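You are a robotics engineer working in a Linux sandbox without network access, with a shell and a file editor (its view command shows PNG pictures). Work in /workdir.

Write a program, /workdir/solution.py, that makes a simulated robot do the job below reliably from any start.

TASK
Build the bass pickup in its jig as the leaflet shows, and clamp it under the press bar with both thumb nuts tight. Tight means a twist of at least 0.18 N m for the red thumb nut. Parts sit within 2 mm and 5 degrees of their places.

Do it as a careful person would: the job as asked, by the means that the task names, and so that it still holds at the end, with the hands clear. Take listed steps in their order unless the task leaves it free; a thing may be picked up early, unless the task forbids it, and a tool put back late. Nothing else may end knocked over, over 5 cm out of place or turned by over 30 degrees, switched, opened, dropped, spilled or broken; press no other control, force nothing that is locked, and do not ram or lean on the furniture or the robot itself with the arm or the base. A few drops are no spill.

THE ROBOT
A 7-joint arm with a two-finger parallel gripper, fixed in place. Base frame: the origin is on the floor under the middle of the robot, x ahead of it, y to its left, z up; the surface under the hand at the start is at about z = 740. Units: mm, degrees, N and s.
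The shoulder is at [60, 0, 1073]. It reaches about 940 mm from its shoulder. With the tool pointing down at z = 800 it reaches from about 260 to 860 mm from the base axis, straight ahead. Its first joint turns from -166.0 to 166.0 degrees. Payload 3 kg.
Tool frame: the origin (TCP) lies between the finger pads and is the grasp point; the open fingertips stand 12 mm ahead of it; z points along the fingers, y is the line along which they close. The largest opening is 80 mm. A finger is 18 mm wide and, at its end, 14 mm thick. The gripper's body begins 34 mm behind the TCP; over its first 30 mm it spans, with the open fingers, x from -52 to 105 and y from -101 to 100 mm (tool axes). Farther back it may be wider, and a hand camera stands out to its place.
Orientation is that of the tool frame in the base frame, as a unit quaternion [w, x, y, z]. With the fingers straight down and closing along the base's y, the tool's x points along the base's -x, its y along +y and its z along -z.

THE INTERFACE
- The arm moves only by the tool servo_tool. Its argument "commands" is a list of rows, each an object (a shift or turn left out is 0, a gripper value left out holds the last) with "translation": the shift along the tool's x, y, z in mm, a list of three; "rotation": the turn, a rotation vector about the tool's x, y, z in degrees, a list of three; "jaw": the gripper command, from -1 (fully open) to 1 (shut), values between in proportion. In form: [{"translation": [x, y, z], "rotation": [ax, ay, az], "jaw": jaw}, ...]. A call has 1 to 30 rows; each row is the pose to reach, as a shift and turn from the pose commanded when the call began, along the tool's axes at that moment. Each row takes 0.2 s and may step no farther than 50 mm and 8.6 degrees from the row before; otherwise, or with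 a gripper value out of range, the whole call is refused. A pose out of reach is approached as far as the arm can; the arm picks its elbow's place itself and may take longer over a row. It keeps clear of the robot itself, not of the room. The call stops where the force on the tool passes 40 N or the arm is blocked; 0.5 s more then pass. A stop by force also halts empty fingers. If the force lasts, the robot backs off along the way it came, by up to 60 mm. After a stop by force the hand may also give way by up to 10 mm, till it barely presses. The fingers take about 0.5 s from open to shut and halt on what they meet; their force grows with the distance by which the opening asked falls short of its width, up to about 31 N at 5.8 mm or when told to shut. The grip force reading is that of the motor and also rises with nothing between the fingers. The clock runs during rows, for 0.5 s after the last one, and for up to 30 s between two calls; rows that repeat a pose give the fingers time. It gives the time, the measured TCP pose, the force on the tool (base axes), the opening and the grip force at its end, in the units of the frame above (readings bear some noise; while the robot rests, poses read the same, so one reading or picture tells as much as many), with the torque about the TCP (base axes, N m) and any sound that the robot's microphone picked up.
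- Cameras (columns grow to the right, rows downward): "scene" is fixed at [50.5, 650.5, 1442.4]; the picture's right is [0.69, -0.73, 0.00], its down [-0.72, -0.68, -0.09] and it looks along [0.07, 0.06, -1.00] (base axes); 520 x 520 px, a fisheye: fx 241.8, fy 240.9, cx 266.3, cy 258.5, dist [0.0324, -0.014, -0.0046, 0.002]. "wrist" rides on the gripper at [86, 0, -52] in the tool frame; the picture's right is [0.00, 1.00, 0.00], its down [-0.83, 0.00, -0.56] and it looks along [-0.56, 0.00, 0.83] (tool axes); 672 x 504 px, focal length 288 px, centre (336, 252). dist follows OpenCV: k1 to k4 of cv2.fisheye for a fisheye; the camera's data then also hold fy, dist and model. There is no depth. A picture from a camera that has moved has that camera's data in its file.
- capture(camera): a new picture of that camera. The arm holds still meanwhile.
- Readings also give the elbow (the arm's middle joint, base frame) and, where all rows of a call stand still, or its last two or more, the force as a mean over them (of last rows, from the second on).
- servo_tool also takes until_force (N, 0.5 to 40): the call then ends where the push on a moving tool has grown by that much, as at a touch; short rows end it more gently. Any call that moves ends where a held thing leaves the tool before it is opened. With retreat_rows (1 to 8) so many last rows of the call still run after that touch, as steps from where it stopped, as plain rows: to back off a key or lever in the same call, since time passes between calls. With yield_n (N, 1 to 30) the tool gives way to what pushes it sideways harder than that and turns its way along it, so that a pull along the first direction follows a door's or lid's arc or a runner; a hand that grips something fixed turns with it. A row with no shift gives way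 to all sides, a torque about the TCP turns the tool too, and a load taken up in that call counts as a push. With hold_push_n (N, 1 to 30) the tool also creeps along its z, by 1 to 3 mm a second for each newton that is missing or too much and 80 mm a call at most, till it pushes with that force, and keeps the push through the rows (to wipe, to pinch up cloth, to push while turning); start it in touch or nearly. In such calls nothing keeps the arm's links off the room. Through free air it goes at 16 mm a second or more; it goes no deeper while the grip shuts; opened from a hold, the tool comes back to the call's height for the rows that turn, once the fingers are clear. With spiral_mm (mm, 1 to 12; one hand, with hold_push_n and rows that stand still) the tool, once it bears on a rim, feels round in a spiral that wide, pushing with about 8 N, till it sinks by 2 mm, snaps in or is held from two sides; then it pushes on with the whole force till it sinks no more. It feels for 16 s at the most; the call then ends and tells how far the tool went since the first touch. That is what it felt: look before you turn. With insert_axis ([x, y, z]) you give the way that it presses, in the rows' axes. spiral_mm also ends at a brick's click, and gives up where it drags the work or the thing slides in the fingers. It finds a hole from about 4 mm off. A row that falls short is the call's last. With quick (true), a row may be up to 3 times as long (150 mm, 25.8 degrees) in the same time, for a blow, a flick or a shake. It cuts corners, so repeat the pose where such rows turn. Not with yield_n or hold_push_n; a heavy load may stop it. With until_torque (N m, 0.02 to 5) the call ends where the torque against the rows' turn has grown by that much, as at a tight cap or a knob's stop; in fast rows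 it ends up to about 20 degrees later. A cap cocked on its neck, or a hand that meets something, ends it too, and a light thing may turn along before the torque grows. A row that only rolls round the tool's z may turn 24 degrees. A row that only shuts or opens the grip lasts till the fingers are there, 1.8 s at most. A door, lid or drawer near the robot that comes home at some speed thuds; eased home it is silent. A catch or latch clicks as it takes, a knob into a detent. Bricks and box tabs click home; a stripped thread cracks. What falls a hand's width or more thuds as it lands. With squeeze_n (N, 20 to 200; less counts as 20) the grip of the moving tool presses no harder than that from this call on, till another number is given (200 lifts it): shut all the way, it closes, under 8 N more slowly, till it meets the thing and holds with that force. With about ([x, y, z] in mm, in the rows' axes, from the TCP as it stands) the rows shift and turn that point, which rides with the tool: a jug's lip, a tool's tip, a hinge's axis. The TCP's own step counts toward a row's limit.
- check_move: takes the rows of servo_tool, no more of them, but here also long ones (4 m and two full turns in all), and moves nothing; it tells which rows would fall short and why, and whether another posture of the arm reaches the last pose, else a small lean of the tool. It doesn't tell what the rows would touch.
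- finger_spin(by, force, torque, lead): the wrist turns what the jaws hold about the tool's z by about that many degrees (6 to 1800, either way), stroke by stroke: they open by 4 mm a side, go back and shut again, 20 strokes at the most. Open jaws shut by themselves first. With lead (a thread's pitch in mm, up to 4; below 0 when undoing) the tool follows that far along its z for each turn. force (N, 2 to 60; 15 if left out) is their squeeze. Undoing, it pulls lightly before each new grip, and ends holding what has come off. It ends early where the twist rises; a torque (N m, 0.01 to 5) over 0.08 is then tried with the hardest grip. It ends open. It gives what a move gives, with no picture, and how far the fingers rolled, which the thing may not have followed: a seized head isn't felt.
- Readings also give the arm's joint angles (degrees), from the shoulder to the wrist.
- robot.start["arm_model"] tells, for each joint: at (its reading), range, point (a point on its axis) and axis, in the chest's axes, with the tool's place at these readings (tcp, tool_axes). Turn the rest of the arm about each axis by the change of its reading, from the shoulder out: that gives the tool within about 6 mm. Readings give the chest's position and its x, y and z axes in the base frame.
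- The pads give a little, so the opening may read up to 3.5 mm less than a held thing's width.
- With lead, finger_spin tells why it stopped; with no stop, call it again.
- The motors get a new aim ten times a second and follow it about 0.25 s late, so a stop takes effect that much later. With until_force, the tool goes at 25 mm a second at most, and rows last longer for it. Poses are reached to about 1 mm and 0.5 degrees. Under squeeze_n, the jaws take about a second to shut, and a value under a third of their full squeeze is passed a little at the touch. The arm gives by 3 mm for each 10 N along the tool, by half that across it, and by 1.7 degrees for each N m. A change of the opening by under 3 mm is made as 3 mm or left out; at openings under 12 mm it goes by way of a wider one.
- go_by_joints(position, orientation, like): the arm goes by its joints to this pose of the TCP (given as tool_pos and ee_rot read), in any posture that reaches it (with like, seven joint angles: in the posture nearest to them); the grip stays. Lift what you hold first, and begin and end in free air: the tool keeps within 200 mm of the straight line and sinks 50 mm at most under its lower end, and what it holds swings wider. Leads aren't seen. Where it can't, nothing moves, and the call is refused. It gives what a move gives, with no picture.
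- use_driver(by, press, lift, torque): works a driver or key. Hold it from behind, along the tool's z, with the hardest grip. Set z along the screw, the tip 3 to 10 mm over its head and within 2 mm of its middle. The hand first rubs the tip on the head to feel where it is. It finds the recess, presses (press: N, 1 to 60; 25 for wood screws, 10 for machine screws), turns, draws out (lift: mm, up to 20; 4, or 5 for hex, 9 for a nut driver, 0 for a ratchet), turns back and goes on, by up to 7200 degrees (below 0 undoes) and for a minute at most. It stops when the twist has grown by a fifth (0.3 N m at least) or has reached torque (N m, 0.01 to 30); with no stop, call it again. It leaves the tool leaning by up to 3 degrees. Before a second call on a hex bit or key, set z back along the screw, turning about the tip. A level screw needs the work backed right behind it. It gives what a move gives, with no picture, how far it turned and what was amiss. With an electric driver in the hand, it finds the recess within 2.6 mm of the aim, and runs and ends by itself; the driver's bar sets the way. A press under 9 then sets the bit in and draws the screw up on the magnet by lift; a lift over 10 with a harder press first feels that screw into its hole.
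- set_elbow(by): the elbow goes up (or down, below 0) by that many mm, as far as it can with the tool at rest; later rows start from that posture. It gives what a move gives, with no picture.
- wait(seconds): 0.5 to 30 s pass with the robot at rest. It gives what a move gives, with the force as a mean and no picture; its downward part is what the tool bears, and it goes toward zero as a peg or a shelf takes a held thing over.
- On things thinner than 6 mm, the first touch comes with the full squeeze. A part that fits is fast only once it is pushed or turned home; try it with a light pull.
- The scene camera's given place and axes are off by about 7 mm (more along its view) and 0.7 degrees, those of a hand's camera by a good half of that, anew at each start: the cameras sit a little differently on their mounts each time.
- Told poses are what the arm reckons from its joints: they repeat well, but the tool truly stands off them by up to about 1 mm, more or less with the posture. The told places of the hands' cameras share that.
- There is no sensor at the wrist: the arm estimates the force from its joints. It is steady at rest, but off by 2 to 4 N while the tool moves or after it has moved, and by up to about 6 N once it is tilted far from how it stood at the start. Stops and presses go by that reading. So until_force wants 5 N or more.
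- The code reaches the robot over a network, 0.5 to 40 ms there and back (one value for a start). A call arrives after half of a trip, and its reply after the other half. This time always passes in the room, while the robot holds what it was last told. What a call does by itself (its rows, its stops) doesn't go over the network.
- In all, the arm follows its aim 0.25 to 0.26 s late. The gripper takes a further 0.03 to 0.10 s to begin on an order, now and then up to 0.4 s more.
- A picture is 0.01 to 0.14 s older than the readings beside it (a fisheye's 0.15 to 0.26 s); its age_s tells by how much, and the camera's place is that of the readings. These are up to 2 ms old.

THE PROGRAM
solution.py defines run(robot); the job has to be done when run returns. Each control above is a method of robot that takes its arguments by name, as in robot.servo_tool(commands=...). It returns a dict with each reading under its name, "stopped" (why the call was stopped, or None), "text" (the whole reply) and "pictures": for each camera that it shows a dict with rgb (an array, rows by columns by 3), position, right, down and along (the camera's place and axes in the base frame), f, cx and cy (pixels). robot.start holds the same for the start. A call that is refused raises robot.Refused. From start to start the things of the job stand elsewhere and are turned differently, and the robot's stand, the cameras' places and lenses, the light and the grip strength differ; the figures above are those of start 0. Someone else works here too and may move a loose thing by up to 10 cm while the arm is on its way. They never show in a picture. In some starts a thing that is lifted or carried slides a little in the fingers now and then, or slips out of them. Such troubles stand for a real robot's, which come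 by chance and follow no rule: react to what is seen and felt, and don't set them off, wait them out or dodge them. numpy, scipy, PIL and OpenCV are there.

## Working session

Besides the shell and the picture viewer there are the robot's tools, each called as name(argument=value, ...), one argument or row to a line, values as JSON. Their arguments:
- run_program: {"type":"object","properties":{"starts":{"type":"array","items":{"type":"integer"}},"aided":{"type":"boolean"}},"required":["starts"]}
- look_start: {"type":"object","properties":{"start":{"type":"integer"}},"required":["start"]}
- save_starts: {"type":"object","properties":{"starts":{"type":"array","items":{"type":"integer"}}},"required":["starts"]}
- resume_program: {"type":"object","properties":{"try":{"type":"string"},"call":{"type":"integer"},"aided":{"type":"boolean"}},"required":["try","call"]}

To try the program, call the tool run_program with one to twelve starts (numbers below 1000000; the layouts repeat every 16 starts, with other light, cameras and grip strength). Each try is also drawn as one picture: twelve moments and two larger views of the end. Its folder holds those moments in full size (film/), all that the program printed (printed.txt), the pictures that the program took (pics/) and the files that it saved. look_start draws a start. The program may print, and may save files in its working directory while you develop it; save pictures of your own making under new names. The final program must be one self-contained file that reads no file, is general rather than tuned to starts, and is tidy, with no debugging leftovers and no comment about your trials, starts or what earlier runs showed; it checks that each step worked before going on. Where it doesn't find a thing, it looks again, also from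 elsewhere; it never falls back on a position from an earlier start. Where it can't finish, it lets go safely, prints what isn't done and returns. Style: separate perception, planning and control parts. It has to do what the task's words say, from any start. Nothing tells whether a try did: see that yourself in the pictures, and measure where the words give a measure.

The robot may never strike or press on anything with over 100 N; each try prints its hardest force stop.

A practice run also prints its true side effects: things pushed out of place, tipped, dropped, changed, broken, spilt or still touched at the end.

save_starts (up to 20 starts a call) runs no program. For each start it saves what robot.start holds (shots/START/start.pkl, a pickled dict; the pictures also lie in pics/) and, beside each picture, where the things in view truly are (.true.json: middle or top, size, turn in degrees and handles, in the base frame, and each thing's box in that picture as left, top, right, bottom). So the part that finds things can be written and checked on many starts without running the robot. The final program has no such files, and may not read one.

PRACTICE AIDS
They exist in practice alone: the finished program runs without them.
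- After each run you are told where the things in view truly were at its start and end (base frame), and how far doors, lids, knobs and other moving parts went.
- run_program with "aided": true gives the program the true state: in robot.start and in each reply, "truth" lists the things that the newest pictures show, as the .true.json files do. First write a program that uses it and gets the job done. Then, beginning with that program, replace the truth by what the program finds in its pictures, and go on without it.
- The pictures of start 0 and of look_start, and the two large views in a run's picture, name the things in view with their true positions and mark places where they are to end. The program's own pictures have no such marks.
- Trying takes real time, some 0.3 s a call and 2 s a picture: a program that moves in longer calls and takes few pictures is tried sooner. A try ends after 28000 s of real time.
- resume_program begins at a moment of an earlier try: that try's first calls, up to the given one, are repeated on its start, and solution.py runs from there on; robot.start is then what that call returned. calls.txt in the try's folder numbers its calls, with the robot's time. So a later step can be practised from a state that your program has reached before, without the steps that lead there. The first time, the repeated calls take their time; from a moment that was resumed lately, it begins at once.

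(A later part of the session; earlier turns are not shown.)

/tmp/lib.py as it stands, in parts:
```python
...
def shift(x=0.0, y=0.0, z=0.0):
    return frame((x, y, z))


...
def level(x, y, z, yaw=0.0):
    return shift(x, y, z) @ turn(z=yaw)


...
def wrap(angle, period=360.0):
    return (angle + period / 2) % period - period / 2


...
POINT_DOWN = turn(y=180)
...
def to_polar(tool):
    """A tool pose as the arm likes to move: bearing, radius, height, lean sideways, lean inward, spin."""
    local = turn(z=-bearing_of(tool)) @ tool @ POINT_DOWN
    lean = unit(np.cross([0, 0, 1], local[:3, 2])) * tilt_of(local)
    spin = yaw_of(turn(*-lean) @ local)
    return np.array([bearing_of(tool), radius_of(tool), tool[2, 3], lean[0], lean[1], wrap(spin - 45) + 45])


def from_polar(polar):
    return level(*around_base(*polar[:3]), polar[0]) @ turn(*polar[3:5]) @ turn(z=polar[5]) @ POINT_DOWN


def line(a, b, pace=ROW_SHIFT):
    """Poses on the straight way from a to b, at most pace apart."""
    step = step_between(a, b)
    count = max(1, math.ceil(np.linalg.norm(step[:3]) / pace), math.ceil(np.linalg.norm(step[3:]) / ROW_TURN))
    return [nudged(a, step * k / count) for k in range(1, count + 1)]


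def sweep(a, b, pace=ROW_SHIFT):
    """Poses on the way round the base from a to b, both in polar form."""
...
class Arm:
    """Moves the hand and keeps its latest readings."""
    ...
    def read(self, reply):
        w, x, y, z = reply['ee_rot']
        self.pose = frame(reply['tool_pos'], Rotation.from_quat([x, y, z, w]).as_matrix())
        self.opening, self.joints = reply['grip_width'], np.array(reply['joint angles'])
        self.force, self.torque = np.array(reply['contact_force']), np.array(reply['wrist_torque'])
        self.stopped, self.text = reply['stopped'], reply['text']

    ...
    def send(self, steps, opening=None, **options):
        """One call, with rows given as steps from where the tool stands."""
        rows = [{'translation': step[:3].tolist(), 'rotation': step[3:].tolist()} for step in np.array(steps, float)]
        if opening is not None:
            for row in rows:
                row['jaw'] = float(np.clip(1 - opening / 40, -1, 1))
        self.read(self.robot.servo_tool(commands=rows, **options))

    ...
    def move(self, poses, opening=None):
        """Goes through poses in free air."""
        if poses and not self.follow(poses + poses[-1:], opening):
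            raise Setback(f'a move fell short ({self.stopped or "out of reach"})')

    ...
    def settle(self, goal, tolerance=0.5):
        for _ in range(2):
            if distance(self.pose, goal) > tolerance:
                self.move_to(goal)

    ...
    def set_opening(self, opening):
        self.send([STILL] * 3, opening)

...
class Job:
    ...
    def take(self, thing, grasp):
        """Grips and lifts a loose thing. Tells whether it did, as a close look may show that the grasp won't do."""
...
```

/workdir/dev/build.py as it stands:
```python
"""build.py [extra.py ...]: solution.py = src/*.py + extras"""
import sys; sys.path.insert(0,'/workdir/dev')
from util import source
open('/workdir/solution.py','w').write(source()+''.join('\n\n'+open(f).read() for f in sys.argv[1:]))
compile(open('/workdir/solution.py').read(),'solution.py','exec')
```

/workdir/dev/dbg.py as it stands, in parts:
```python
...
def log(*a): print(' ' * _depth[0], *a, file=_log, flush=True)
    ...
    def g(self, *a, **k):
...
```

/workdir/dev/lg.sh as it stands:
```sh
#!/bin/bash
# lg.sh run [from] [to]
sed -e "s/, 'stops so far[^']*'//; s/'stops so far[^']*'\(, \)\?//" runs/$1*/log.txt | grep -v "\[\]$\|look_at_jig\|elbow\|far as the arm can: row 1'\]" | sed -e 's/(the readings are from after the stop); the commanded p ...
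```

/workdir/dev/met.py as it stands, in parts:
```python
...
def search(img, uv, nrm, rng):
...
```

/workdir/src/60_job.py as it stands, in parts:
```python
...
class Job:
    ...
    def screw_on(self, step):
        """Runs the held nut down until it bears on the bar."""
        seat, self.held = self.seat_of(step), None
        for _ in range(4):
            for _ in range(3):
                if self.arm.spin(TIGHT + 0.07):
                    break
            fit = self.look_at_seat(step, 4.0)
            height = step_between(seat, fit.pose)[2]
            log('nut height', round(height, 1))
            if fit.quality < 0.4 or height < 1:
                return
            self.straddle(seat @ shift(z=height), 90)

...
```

```bash
cd /workdir && for s in 21 22 23 24 25 26 27 28 31 32; do echo "== $s"; bash dev/lg.sh 015_start$s | grep "^twist\|nut height" | sed 's/\. / /g; s/  */ /g; s/gripper_force: //; s/nut height/h/' | tr '\n' ';'; echo; done; python3 - <<'EOF'
import glob,re,numpy as np
L=[];A=[]
for f in sorted(glob.glob('/workdir/runs/015*/log.txt')):
    if 'start30' in f: continue
    t=open(f).read()
    for blk in re.split(r'\n *insert\(',t)[1:]:
        name=blk.split(')')[0]; blk=re.split('let_go|screw_on',blk)[0]
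        ls=[np.array(m.split(),float) for m in re.findall(r'lined \[.*?\] \[(.*?)\]',blk)]; As=[np.array(m.split(),float) for m in re.findall(r'aside \[(.*?)\]',blk)]
        L.append(ls[0]);A.append(As[0])
        if len(ls)>1 or len(As)>1: print(f[-15:-8],name,len(ls),'spiral'*('feel' in blk),ls[0][:2],As[0][:2],re.findall(r'-> (-?\d+\.\d)\n',blk))
print(np.std(L,0).round(2),np.std(A,0).round(2),np.std(np.array(A)-L,0).round(2),np.abs(L).max(0))
EOF
```

```text
== 21
h 0.2;h -0.0;twist 0.37 2 [ 8 15 37 31 23 17.] ['31.3'] -> 0.4;twist 0.36 2 [13 14 21 10 26 36.] ['30.8'] -> 0.4;
== 22
h -0.4;h -0.3;twist 0.29 4 [12 16 5 10 29 23.] ['34.9'] -> 0.3;twist 0.39 1 [-2 24 35 39 14 20.] ['35.1'] -> 0.4;
== 23
h 0.2;h 0.1;twist 0.45 1 [16 23 12 20 45 30.] ['36.6'] -> 0.5;twist 0.37 2 [20 10 10 23 16 37.] ['37.1'] -> 0.4;
== 24
h -0.7;h -0.4;twist 0.34 2 [34 22 18 32 26 26.] ['40.6'] -> 0.3;twist 0.49 1 [ 9 28 40 49 47 42.] ['41.3'] -> 0.5;
== 25
h -0.3;h -0.1;twist 0.25 7 [25 21 19 8 7 13.] ['34.5'];twist 0.26 7 [ 5 23 26 24 17 12.] ['35.0'] -> 0.3;twist 0.48 1 [27 19 35 43 42 48.] ['35.0'] -> 0.5;
== 26
h -0.1;h -0.1;twist 0.2 7 [14 13 4 18 19 20.] ['20.1'];twist 0.22 7 [13 11 7 4 22 18.] ['20.0'];twist 0.25 7 [16 14 9 0 15 25.] ['20.2'];twist 0.19 7 [14 10 10 7 1 19.] ['19.9'];twist 0.21 7 [21 17 14 7 -1 11.] ['19.6'] -> 0.2;twist 0.18 7 [ 2 9 18 17 10 3.] ['19.9'];twist 0.23 7 [ 8 2 11 23 15 9.] ['19.4'];twist 0.18 7 [ 6 -0 -5 18 12 9.] ['19.9'];twist 0.18 7 [ 8 8 3 4 18 16.] ['19.7'];twist 0.2 7 [11 7 4 -1 17 20.] ['20.4'] -> 0.2;
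== 27
h -0.5;h -0.1;twist 0.42 1 [-3 -5 18 28 35 42.] ['44.2'] -> 0.4;twist 0.35 3 [24 21 35 22 25 28.] ['44.0'] -> 0.3;
== 28
h -0.0;h 0.1;twist 0.31 3 [18 31 22 26 24 26.] ['37.4'] -> 0.3;twist 0.32 3 [32 24 25 18 12 13.] ['37.6'] -> 0.3;
== 31
h -0.3;h 0.0;twist 0.41 1 [ 5 17 11 41 16 22.] ['23.3'] -> 0.4;twist 0.24 7 [20 24 13 17 13 6.] ['23.0'];twist 0.33 2 [10 33 14 16 6 3.] ['22.7'] -> 0.3;
== 32
h -0.3;h -0.3;twist 0.31 3 [27 19 26 17 31 29.] ['45.1'] -> 0.3;twist 0.41 2 [41 25 33 30 23 10.] ['45.4'] -> 0.4;
start21 magnet 2  [0.6 0.3] [ 1.  -0.4] ['9.3', '9.9', '-0.7']
start22 magnet 2  [-0.2  0.2] [-0.2  0.1] ['9.4', '9.7', '-0.1']
start22 magnet 2  [-0.4 -0.3] [-0.6 -0.5] ['9.7', '10.0', '-0.3']
start22 magnet 2  [0.6 0.3] [0.4 0.1] ['5.4', '5.9', '-0.2']
start23 press bar 2  [0.2 0. ] [ 0.6 -0.1] ['11.5', '9.9', '2.3']
start23 thumb nut 2 spiral [0.4 0.2] [0.  0.2] ['5.9', '4.5', '6.5', '5.0']
start24 magnet 2  [-0.2 -0.7] [ 0.2 -0.5] ['10.2', '10.4', '-0.4']
start26 baseplate 1  [-0.5 -0.4] [-0.6 -0.2] ['3.5', '0.7']
start28 magnet 1  [ 0.8 -0.2] [-0.1 -0.2] ['9.1', '-0.1']
start31 magnet 2  [0.2 0.1] [0.4 0.4] ['5.1', '5.5', '-0.3']
[0.36 0.32 0.19 0.22 0.19] [0.37 0.32 0.19 0.21 0.19] [0.35 0.31 0.09 0.08 0.07] [1.1 1.  0.5 0.6 0.5]
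```

```bash
cd /workdir && python3 - <<'EOF'
import glob,re,numpy as np
for f in sorted(glob.glob('/workdir/runs/01[35]*/log.txt')):
    if 'start29' in f: continue
    last=''
    for l in open(f):
        if re.match(r' *(take|insert|set_down)\(',l): last=l.strip()[:6]; g=l.strip()
        m=re.search(r'fit (fit_hold|measure_hold) (v\d+) (.*) q(\S+) s\S+ \[(.*)\]',l)
        if m:
            s=np.array(m[5].split(),float)
            if np.abs(s[:3]).max()>0.9 or np.abs(s[3:]).max()>2 or float(m[4])<0.42: print(f[-19:-8],last,m[2],m[3],m[4],s, g[-22:-5] if last=='take(m' or 1 else '')
EOF
cat > dev/x7.py <<'EOF'
import pickle
def nut(arm):
    r = arm.robot.capture(camera='wrist')
    return min([t for t in r['truth'] if 'nut' in t['name']], key=lambda t: math.dist(t['centre'][:2], arm.pose[:2, 3]))['yaw']
def run(robot):
    arm = Arm(robot); data = {}; where = arm.pose[:3, 3].copy()
    def goto(spin):
        arm.set_opening(42)
        goal = from_polar(np.r_[to_polar(level(*where) @ POINT_DOWN)[:3], 0, 0, spin])
        up = shift(z=10) @ arm.pose
        arm.move(line(arm.pose, up) + sweep(to_polar(up), to_polar(shift(z=10) @ goal)) + line(shift(z=10) @ goal, goal, 5)); arm.settle(goal)
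    def stroke(name, step, count, look=True, rows=(0.5, 1, 1), **k):
        out = []
        for _ in range(count):
            arm.send([np.r_[0, 0, 0, 0, 0, step * r] for r in rows], **k); out.append((arm.joints[6], arm.torque[2], nut(arm) if look else 0))
        data[name] = np.array(out); pickle.dump(data, open('data.pkl', 'wb'))
        if look: print(name, ' '.join('%.0f' % y for a, t, y in out), flush=True)
    print(where, nut(arm))
    for k in range(4):
        goto(60); arm.set_opening(0); stroke(f'undo{k}', -15, 8)
        goto(185); stroke(f'idle{k}', 4, 12, False); arm.set_opening(0); stroke(f'do{k}', 4, 40)
    goto(185); arm.set_opening(0); stroke('fast', 72, 3, rows=(1 / 3, 2 / 3, 1, 1))
    goto(185); arm.set_opening(0); stroke('slow', 60, 3, rows=np.arange(1, 31) / 30)
    for name, step in (('x+', (2.5, 0, 0)), ('x-', (-2.5, 0, 0)), ('y', (0, 3.5, 0))):
        goto(185); arm.set_opening(0); out = []
        centre = arm.pose
        arm.send([np.r_[step, 0, 0, 0]] * 2)
        stroke(name, 30, 4, rows=np.arange(1, 7) / 6, about=[-s for s in step]); print(arm.force, arm.opening)
    arm.set_opening(42)
EOF
python3 dev/build.py dev/x7.py; tail -4 runs/015_start26/calls.txt
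```

```text
013_start18 take(c v101 cover 0.22 [ 0.9  0.1  1.2  0.2 -0.4  0.4]  19.8] y0 t8 o63)
013_start18 insert v102 cover 0.23 [-1.   0.5 -0.3  0.4  0.6 -0.7] insert(cover)
013_start18 insert v103 cover 0.21 [-1.2  0.4 -0.2  0.2  0.6 -0.3] insert(cover)
013_start18 insert v104 cover 0.20 [-0.1  0.   0.   0.5 -0.3 -1.3] insert(cover)
013_start19 take(m v44 magnet 0.38 [ 0.1  0.1 -0.  -0.2 -0.2 -0. ]  23.] y90 t0 o24)
013_start19 take(m v79 magnet 0.57 [ 0.7  0.2 -0.3 -0.1  4.7  0. ] 1.8] y45 t28 o24)
013_start19 take(c v87 cover 0.16 [-0.5  0.2 -1.   0.4  0.8 -1. ]  19.8] y0 t8 o63)
013_start19 insert v88 cover 0.16 [-1.3 -0.  -0.2  0.5  0.5 -0.8] insert(cover)
013_start19 insert v89 cover 0.22 [-0.6  0.5 -0.2  0.1 -0.1 -0.5] insert(cover)
013_start19 insert v90 cover 0.15 [-0.2 -0.2 -0.1  0.1  1.9 -0.2] insert(cover)
013_start20 take(c v92 cover 0.22 [-0.5  0.1 -0.3  0.2  1.1 -0.8] 1.2] y-1 t13 o63)
015_start21 take(m v77 magnet 0.62 [-1.2 -0.1  0.3  0.6  6.7 -0. ] 9] y-165 t20 o24)
015_start22 insert v50 magnet 0.62 [ 1.7 -0.1  0.3 -0.3 -7.1 -0. ] insert(magnet)
015_start22 insert v50 magnet 0.65 [-2.7  0.   1.  -0.   5.5  0. ] insert(magnet)
015_start22 insert v67 magnet 0.61 [ 1.5  0.1  0.4  0.2 -7.1 -0. ] insert(magnet)
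015_start22 insert v68 magnet 0.61 [ 2.   0.2  0.2  0.5 -7.7 -0. ] insert(magnet)
015_start22 insert v68 magnet 0.68 [-2.3  0.   0.7 -0.2  5.4  0. ] insert(magnet)
015_start22 insert v94 cover 0.35 [-3.   0.2 -0.9 -0.   1.4 -0.3] insert(cover)
015_start22 insert v94 cover 0.87 [ 0.2  0.  -3.1  0.2 -0.1 -0.3] insert(cover)
015_start22 insert v94 cover 0.87 [ 2.1  0.  -2.9  0.1 -8.  -0.3] insert(cover)
015_start22 insert v94 cover 0.87 [-1.8  0.  -3.   0.2  7.8 -0.3] insert(cover)
015_start23 take(m v81 magnet 0.67 [-1.3  0.   0.2 -0.5 -0.5 -0. ] 6.9] y60 t20 o24)
015_start24 take(m v52 magnet 0.62 [ 3.  -0.1 -0.5  0.3 -6.5 -0. ] 23.] y120 t0 o24)
015_start24 take(m v52 magnet 0.65 [-2.1 -0.  -0.   1.   5.7 -0. ] 23.] y120 t0 o24)
015_start24 take(m v83 magnet 0.60 [-2.4 -0.1  0.7  0.9  5.8 -0. ]  23.] y60 t0 o24)
015_start26 take(m v85 magnet 0.42 [ 0.4  0.1 -0.3 -0.1  2.9  0. ] 6.9] y75 t20 o24)
015_start27 take(m v81 magnet 0.70 [-1.2  0.  -0.2 -0.1 -0.5 -0. ] 26.] y135 t0 o24)
015_start28 take(b v31 baseplate 0.89 [-1.4 -0.   0.   0.  -0.4  0.2]   12.6] y0 t0 o65
015_start28 insert v93 cover 0.56 [-2.  -0.4 -0.8 -0.3  0.9  0.2] insert(cover)
015_start28 insert v93 cover 0.92 [ 0.1 -0.  -2.3 -0.1 -0.2 -0. ] insert(cover)
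015_start28 insert v93 cover 0.92 [ 2.1 -0.  -2.1 -0.1 -8.2 -0. ] insert(cover)
015_start28 insert v93 cover 0.92 [-1.9  0.  -2.3 -0.   7.8 -0. ] insert(cover)
015_start30 insert v52 coil 0.87 [ 1.1  0.1  0.4  0.1 -0.9 -0.4] insert(coil)
015_start30 insert v63 coil 0.92 [ 1.   0.   0.4  0.1 -0.4  0. ] insert(coil)
015_start30 insert v100 coil 0.76 [ 2.1  0.1  0.7  0.1 -1.1 -0.3] insert(coil)
015_start30 insert v127 coil 0.78 [ 3.1  0.   0.9  0.  -0.8  0.2] insert(coil)
015_start30 insert v128 coil 0.56 [ 1.7 -0.   0.6  0.1 -1.5 -0.1] insert(coil)
015_start30 insert v128 coil 0.90 [-1.8  0.   3.   0.2  0.  -0. ] insert(coil)
015_start30 insert v128 coil 0.90 [-0.4  0.   3.4  0.1 -7.9  0.1] insert(coil)
015_start30 insert v128 coil 0.91 [-3.1  0.1  2.6  0.3  7.8 -0.1] insert(coil)
015_start30 insert v129 coil 0.67 [ 2.1  0.   0.6 -0.  -0.8  0. ] insert(coil)
015_start30 insert v131 coil 0.92 [-2.8 -0.   2.4  0.  -0.3 -0. ] insert(coil)
015_start30 insert v131 coil 0.91 [-1.8 -0.   2.8  0.  -8.2  0.1] insert(coil)
015_start30 insert v131 coil 0.90 [-3.7 -0.1  2.   0.1  7.5 -0.1] insert(coil)
015_start31 insert v47 magnet 0.66 [-2.4  0.2  0.7  0.9  5.5 -0. ] insert(magnet)
015_start31 insert v62 magnet 0.72 [-1.  -0.  -0.2 -0.  -0.8  0. ] insert(magnet)
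015_start32 insert v47 magnet 0.65 [-1.1 -0.   1.  -0.2 -0.7 -0. ] insert(magnet)
015_start32 insert v47 magnet 0.67 [-3.1 -0.   1.4  0.   5.7  0. ] insert(magnet)
015_start32 insert v52 magnet 0.65 [-2.5  0.1  1.   0.5  5.4 -0. ] insert(magnet)
015_start32 insert v72 magnet 0.64 [-1.9  0.1  0.5  0.   5.3  0. ] insert(magnet)
939 1413.4 s servo_tool
940 1414.3 s servo_tool
941 1415.7 s servo_tool
942 1417.6 s servo_tool
```

resume_program(
  try="015_start26",
  call=941,
  aided=true,
)

```text
start 26: the program ran to its end; ended at 1849 s after 530 calls; force stops 0; side effects: none; picture: runs/016_start26/film.png
truly, at the start (base frame, mm): brass baseplate middle [714.0, 426.0, 746.0], turned -30.0 degrees; wound coil middle [697.0, 304.0, 747.0], turned -173.0 degrees; wound coil middle [732.0, 234.0, 747.0], turned -38.0 degrees; rod magnet middle [741.0, -103.0, 749.0], turned 27.0 degrees; rod magnet middle [633.0, -243.0, 749.0], turned 23.0 degrees; rod magnet middle [559.0, 138.0, 749.0], turned -42.0 degrees; rod magnet middle [674.0, -44.0, 749.0], turned 55.0 degrees; rod magnet middle [830.0, -164.0, 749.0], turned 77.0 degrees; rod magnet middle [472.0, 178.0, 749.0], turned -48.0 degrees; rod magnet middle [544.0, 24.0, 749.0], turned 139.0 degrees; rod magnet middle [406.0, -103.0, 749.0], turned 67.0 degrees; pickup cover shell middle [569.0, 434.0, 748.0], turned -143.0 degrees; press bar middle [810.0, -241.0, 746.0], turned -9.0 degrees; red thumb nut middle [446.0, -282.0, 747.0], turned 177.0 degrees; red thumb nut middle [750.0, 10.0, 747.0], turned -13.0 degrees; magnet holder middle [610.0, -125.0, 748.0], turned -90.0 degrees
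truly, at the end (base frame, mm): brass baseplate middle [645.0, 100.0, 762.0], turned -90.0 degrees; pickup cover shell middle [645.0, 100.0, 767.0], turned -90.0 degrees; press bar middle [645.0, 100.0, 784.0], turned 90.0 degrees; red thumb nut middle [645.0, 32.0, 798.0], turned -160.0 degrees; red thumb nut middle [645.0, 168.0, 798.0], turned 35.0 degrees; magnet holder middle [610.0, -125.0, 748.0], turned -90.0 degrees; pickup leaflet middle [887.0, 84.0, 873.0], turned -91.0 degrees; plate rest middle [585.0, 300.0, 745.0], turned -90.0 degrees
[645.1  32.2 807.3] -152.0
undo0 -152 -152 -151 -151 -151 -151 -150 -150
do0 -150 -150 -151 -151 -151 -151 -151 -151 -151 -151 -151 -151 -151 -152 -152 -152 -152 -152 -152 -152 -152 -152 -152 -152 -152 -153 -153 -153 -153 -153 -153 -153 -153 -153 -153 -153 -153 -153 -153 -154
undo1 -153 -153 -153 -153 -153 -152 -152 -152
do1 -152 -152 -152 -152 -152 -152 -152 -152 -152 -153 -153 -153 -153 -153 -153 -153 -153 -153 -153 -154 -154 -154 -154 -154 -154 -154 -154 -154 -154 -154 -154 -154 -154 -155 -155 -155 -155 -155 -155 -155
undo2 -155 -154 -154 -154 -154 -154 -153 -153
do2 -153 -153 -153 -154 -154 -154 -154 -154 -154 -154 -154 -154 -154 -154 -154 -154 -154 -155 -155 -155 -155 -155 -155 -155 -155 -155 -155 -155 -155 -155 -155 -155 -156 -156 -156 -156 -156 -156 -156 -156
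undo3 -156 -156 -155 -155 -155 -155 -154 -154
do3 -154 -154 -155 -155 -155 -155 -155 -155 -155 -155 -155 -155 -155 -155 -155 -155 -155 -156 -156 -156 -156 -156 -156 -156 -156 -156 -156 -157 -157 -157 -157 -157 -157 -157 -157 -157 -157 -157 -157 -157
fast -157 -157 -157
slow -158 -159 -159
x+ -159 -159 -159 -160
[ 1.6 -3.2 -0.7] 24.7
x- -160 -160 -160 -160
[-2.6 -4.6  0.1] 25.0
y -160 -160 -160 -160
[12.4 -1.4 -1.9] 25.0
```

```bash
cd /workdir; grep -n "finger_spin" runs/015_start26/calls.txt; bash dev/lg.sh 015_start26 | grep "rolled\|^spin" | cut -c1-130; cat > dev/x8.py <<'EOF'
import pickle
def nut(arm):
    r = arm.robot.capture(camera='wrist')
    return min([t for t in r['truth'] if 'nut' in t['name']], key=lambda t: math.dist(t['centre'][:2], arm.pose[:2, 3]))['yaw']
def run(robot):
    arm = Arm(robot); data = {}; where = np.array([645.1, 32.2, 807.3])
    def goto(spin):
        arm.set_opening(42)
        goal = from_polar(np.r_[to_polar(level(*where) @ POINT_DOWN)[:3], 0, 0, spin])
        up = shift(z=10) @ arm.pose
        arm.move(line(arm.pose, up) + sweep(to_polar(up), to_polar(shift(z=10) @ goal)) + line(shift(z=10) @ goal, goal, 5)); arm.settle(goal)
    def stroke(name, step, count, look=True):
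        out = []
        for _ in range(count):
            arm.send([np.r_[0, 0, 0, 0, 0, step * r] for r in (0.5, 1, 1)]); out.append((arm.joints[6], arm.torque[2], nut(arm) if look else 0))
            if look and step > 0 and len(out) > 1 and abs(wrap(out[-1][2] - out[-2][2])) < 0.35 * step: break
        data[name] = np.array(out); pickle.dump(data, open('data.pkl', 'wb'))
        if look: print(name, ' '.join('%.0f' % y for a, t, y in out), flush=True)
        return len(out) < count
    for k in range(4):
        goto(185); arm.set_opening(0)
        if stroke(f'run{k}', 10, 26): break
    for k in range(5):
        goto(60); arm.set_opening(0); stroke(f'undo{k}', -15, 4)
        goto(185); stroke(f'idle{k}', 3, 12, False); arm.set_opening(0); stroke(f'do{k}', 3, 30)
    arm.set_opening(42)
EOF
python3 dev/build.py dev/x8.py
```

```text
327:327 532.2 s finger_spin
328:328 606.0 s finger_spin
347:347 691.8 s finger_spin
348:348 766.8 s finger_spin
spin(0.2) #326
* t532 [645.  168.  811.8] F [-0.2 -3.3 -1.2] o 39.6 ['fingers rolled: 1110.0', 'strokes: 7'] -> False
spin(0.2) #327
* t606 [645.1 167.8 809.6] F [ 1.1 -3.   0.3] o 38.9 ['fingers rolled: 1032.0', 'strokes: 8', 'twist'] -> True
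spin(0.2) #346
* t692 [645.1  32.1 810.8] F [ 2.  -2.  -2.4] o 39.4 ['fingers rolled: 1120.0', 'strokes: 7'] -> False
spin(0.2) #347
* t767 [645.4  31.3 808.8] F [ 2.  -3.2 -1.9] o 39.8 ['fingers rolled: 1031.0', 'strokes: 8', 'twist'] -> True
```

```bash
cd /workdir && sed -i 's/for k in range(4):\n        goto(185)/X/; 0,/for k in range(4):/s//for k in range(6):/' dev/x8.py && python3 dev/build.py dev/x8.py && grep -n "range(6)" dev/x8.py
```

```text
20:    for k in range(6):
```

resume_program(
  try="015_start26",
  call=347,
  aided=true,
)

```text
start 26: the program ran to its end; ended at 1150 s after 553 calls; force stops 0; side effects: none; picture: runs/017_start26/film.png
truly, at the start (base frame, mm): brass baseplate middle [714.0, 426.0, 746.0], turned -30.0 degrees; wound coil middle [697.0, 304.0, 747.0], turned -173.0 degrees; wound coil middle [732.0, 234.0, 747.0], turned -38.0 degrees; rod magnet middle [741.0, -103.0, 749.0], turned 27.0 degrees; rod magnet middle [633.0, -243.0, 749.0], turned 23.0 degrees; rod magnet middle [559.0, 138.0, 749.0], turned -42.0 degrees; rod magnet middle [674.0, -44.0, 749.0], turned 55.0 degrees; rod magnet middle [830.0, -164.0, 749.0], turned 77.0 degrees; rod magnet middle [472.0, 178.0, 749.0], turned -48.0 degrees; rod magnet middle [544.0, 24.0, 749.0], turned 139.0 degrees; rod magnet middle [406.0, -103.0, 749.0], turned 67.0 degrees; pickup cover shell middle [569.0, 434.0, 748.0], turned -143.0 degrees; press bar middle [810.0, -241.0, 746.0], turned -9.0 degrees; red thumb nut middle [446.0, -282.0, 747.0], turned 177.0 degrees; red thumb nut middle [750.0, 10.0, 747.0], turned -13.0 degrees; magnet holder middle [610.0, -125.0, 748.0], turned -90.0 degrees
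truly, at the end (base frame, mm): brass baseplate middle [645.0, 100.0, 762.0], turned -90.0 degrees; pickup cover shell middle [645.0, 100.0, 767.0], turned -90.0 degrees; press bar middle [645.0, 100.0, 784.0], turned 90.0 degrees; red thumb nut middle [645.0, 32.0, 798.0], turned -122.0 degrees; red thumb nut middle [645.0, 168.0, 798.0], turned 71.0 degrees; magnet holder middle [610.0, -125.0, 748.0], turned -90.0 degrees; pickup leaflet middle [887.0, 84.0, 873.0], turned -91.0 degrees; plate rest middle [585.0, 300.0, 745.0], turned -90.0 degrees
run0 -174 176 166 156 146 136 126 116 106 96 87 77 66 56 47 37 26 17 7 -3 -13 -22 -32 -42 -51 -60
run1 -70 -80 -91 -101 -111 -121 -131 -141 -151 -161 -171 179 169 159 149 139 129 119 109 99 89 79 68 58 48 38
run2 28 18 8 -2 -12 -22 -32 -42 -52 -62 -72 -82 -92 -102 -112 -122 -132 -142 -152 -162 -172 178 168 158 149 138
run3 129 119 109 99 89 79 69 59 50 40 30 20 10 1 -9 -19 -29 -39 -49 -59 -69 -79 -88 -98 -108 -118
run4 -128 -128
undo0 -117 -102 -86 -72
do0 -75 -78 -81 -84 -87 -90 -93 -96 -99 -102 -105 -108 -111 -114 -117 -120 -123 -125 -128 -131 -133 -135 -135
undo1 -120 -105 -90 -75
do1 -78 -80 -83 -86 -89 -92 -96 -99 -101 -104 -107 -110 -113 -116 -119 -122 -124 -127 -129 -132 -134 -136 -137
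undo2 -137 -134 -118 -103
do2 -106 -109 -112 -115 -118 -121 -124 -127 -129 -132 -134 -136 -137
undo3 -137 -133 -118 -103
do3 -106 -109 -111 -115 -116
undo4 -101 -86 -71 -56
do4 -59 -63 -65 -68 -71 -74 -77 -80 -84 -87 -90 -92 -95 -98 -101 -105 -108 -110 -113 -116 -119 -121 -122
```

```bash
cd /workdir; ls; wc -l src/*.py; ls runs | tail -30
```

```text
dev
pics
runs
shots
solution.py
src
start0
view
  299 src/00_head.py
  205 src/10_fit.py
  155 src/20_find.py
  136 src/25_things.py
   83 src/30_reach.py
  199 src/40_plan.py
  105 src/50_arm.py
  391 src/60_job.py
 1573 total
006_start13
006_start14
006_start15
006_start8
006_start9
007_start8
008_start8
009_start8
010_start8
011_start8
012_start0
013_start17
013_start18
013_start19
013_start20
014_start17
015_start21
015_start22
015_start23
015_start24
015_start25
015_start26
015_start27
015_start28
015_start29
015_start30
015_start31
015_start32
016_start26
017_start26
```

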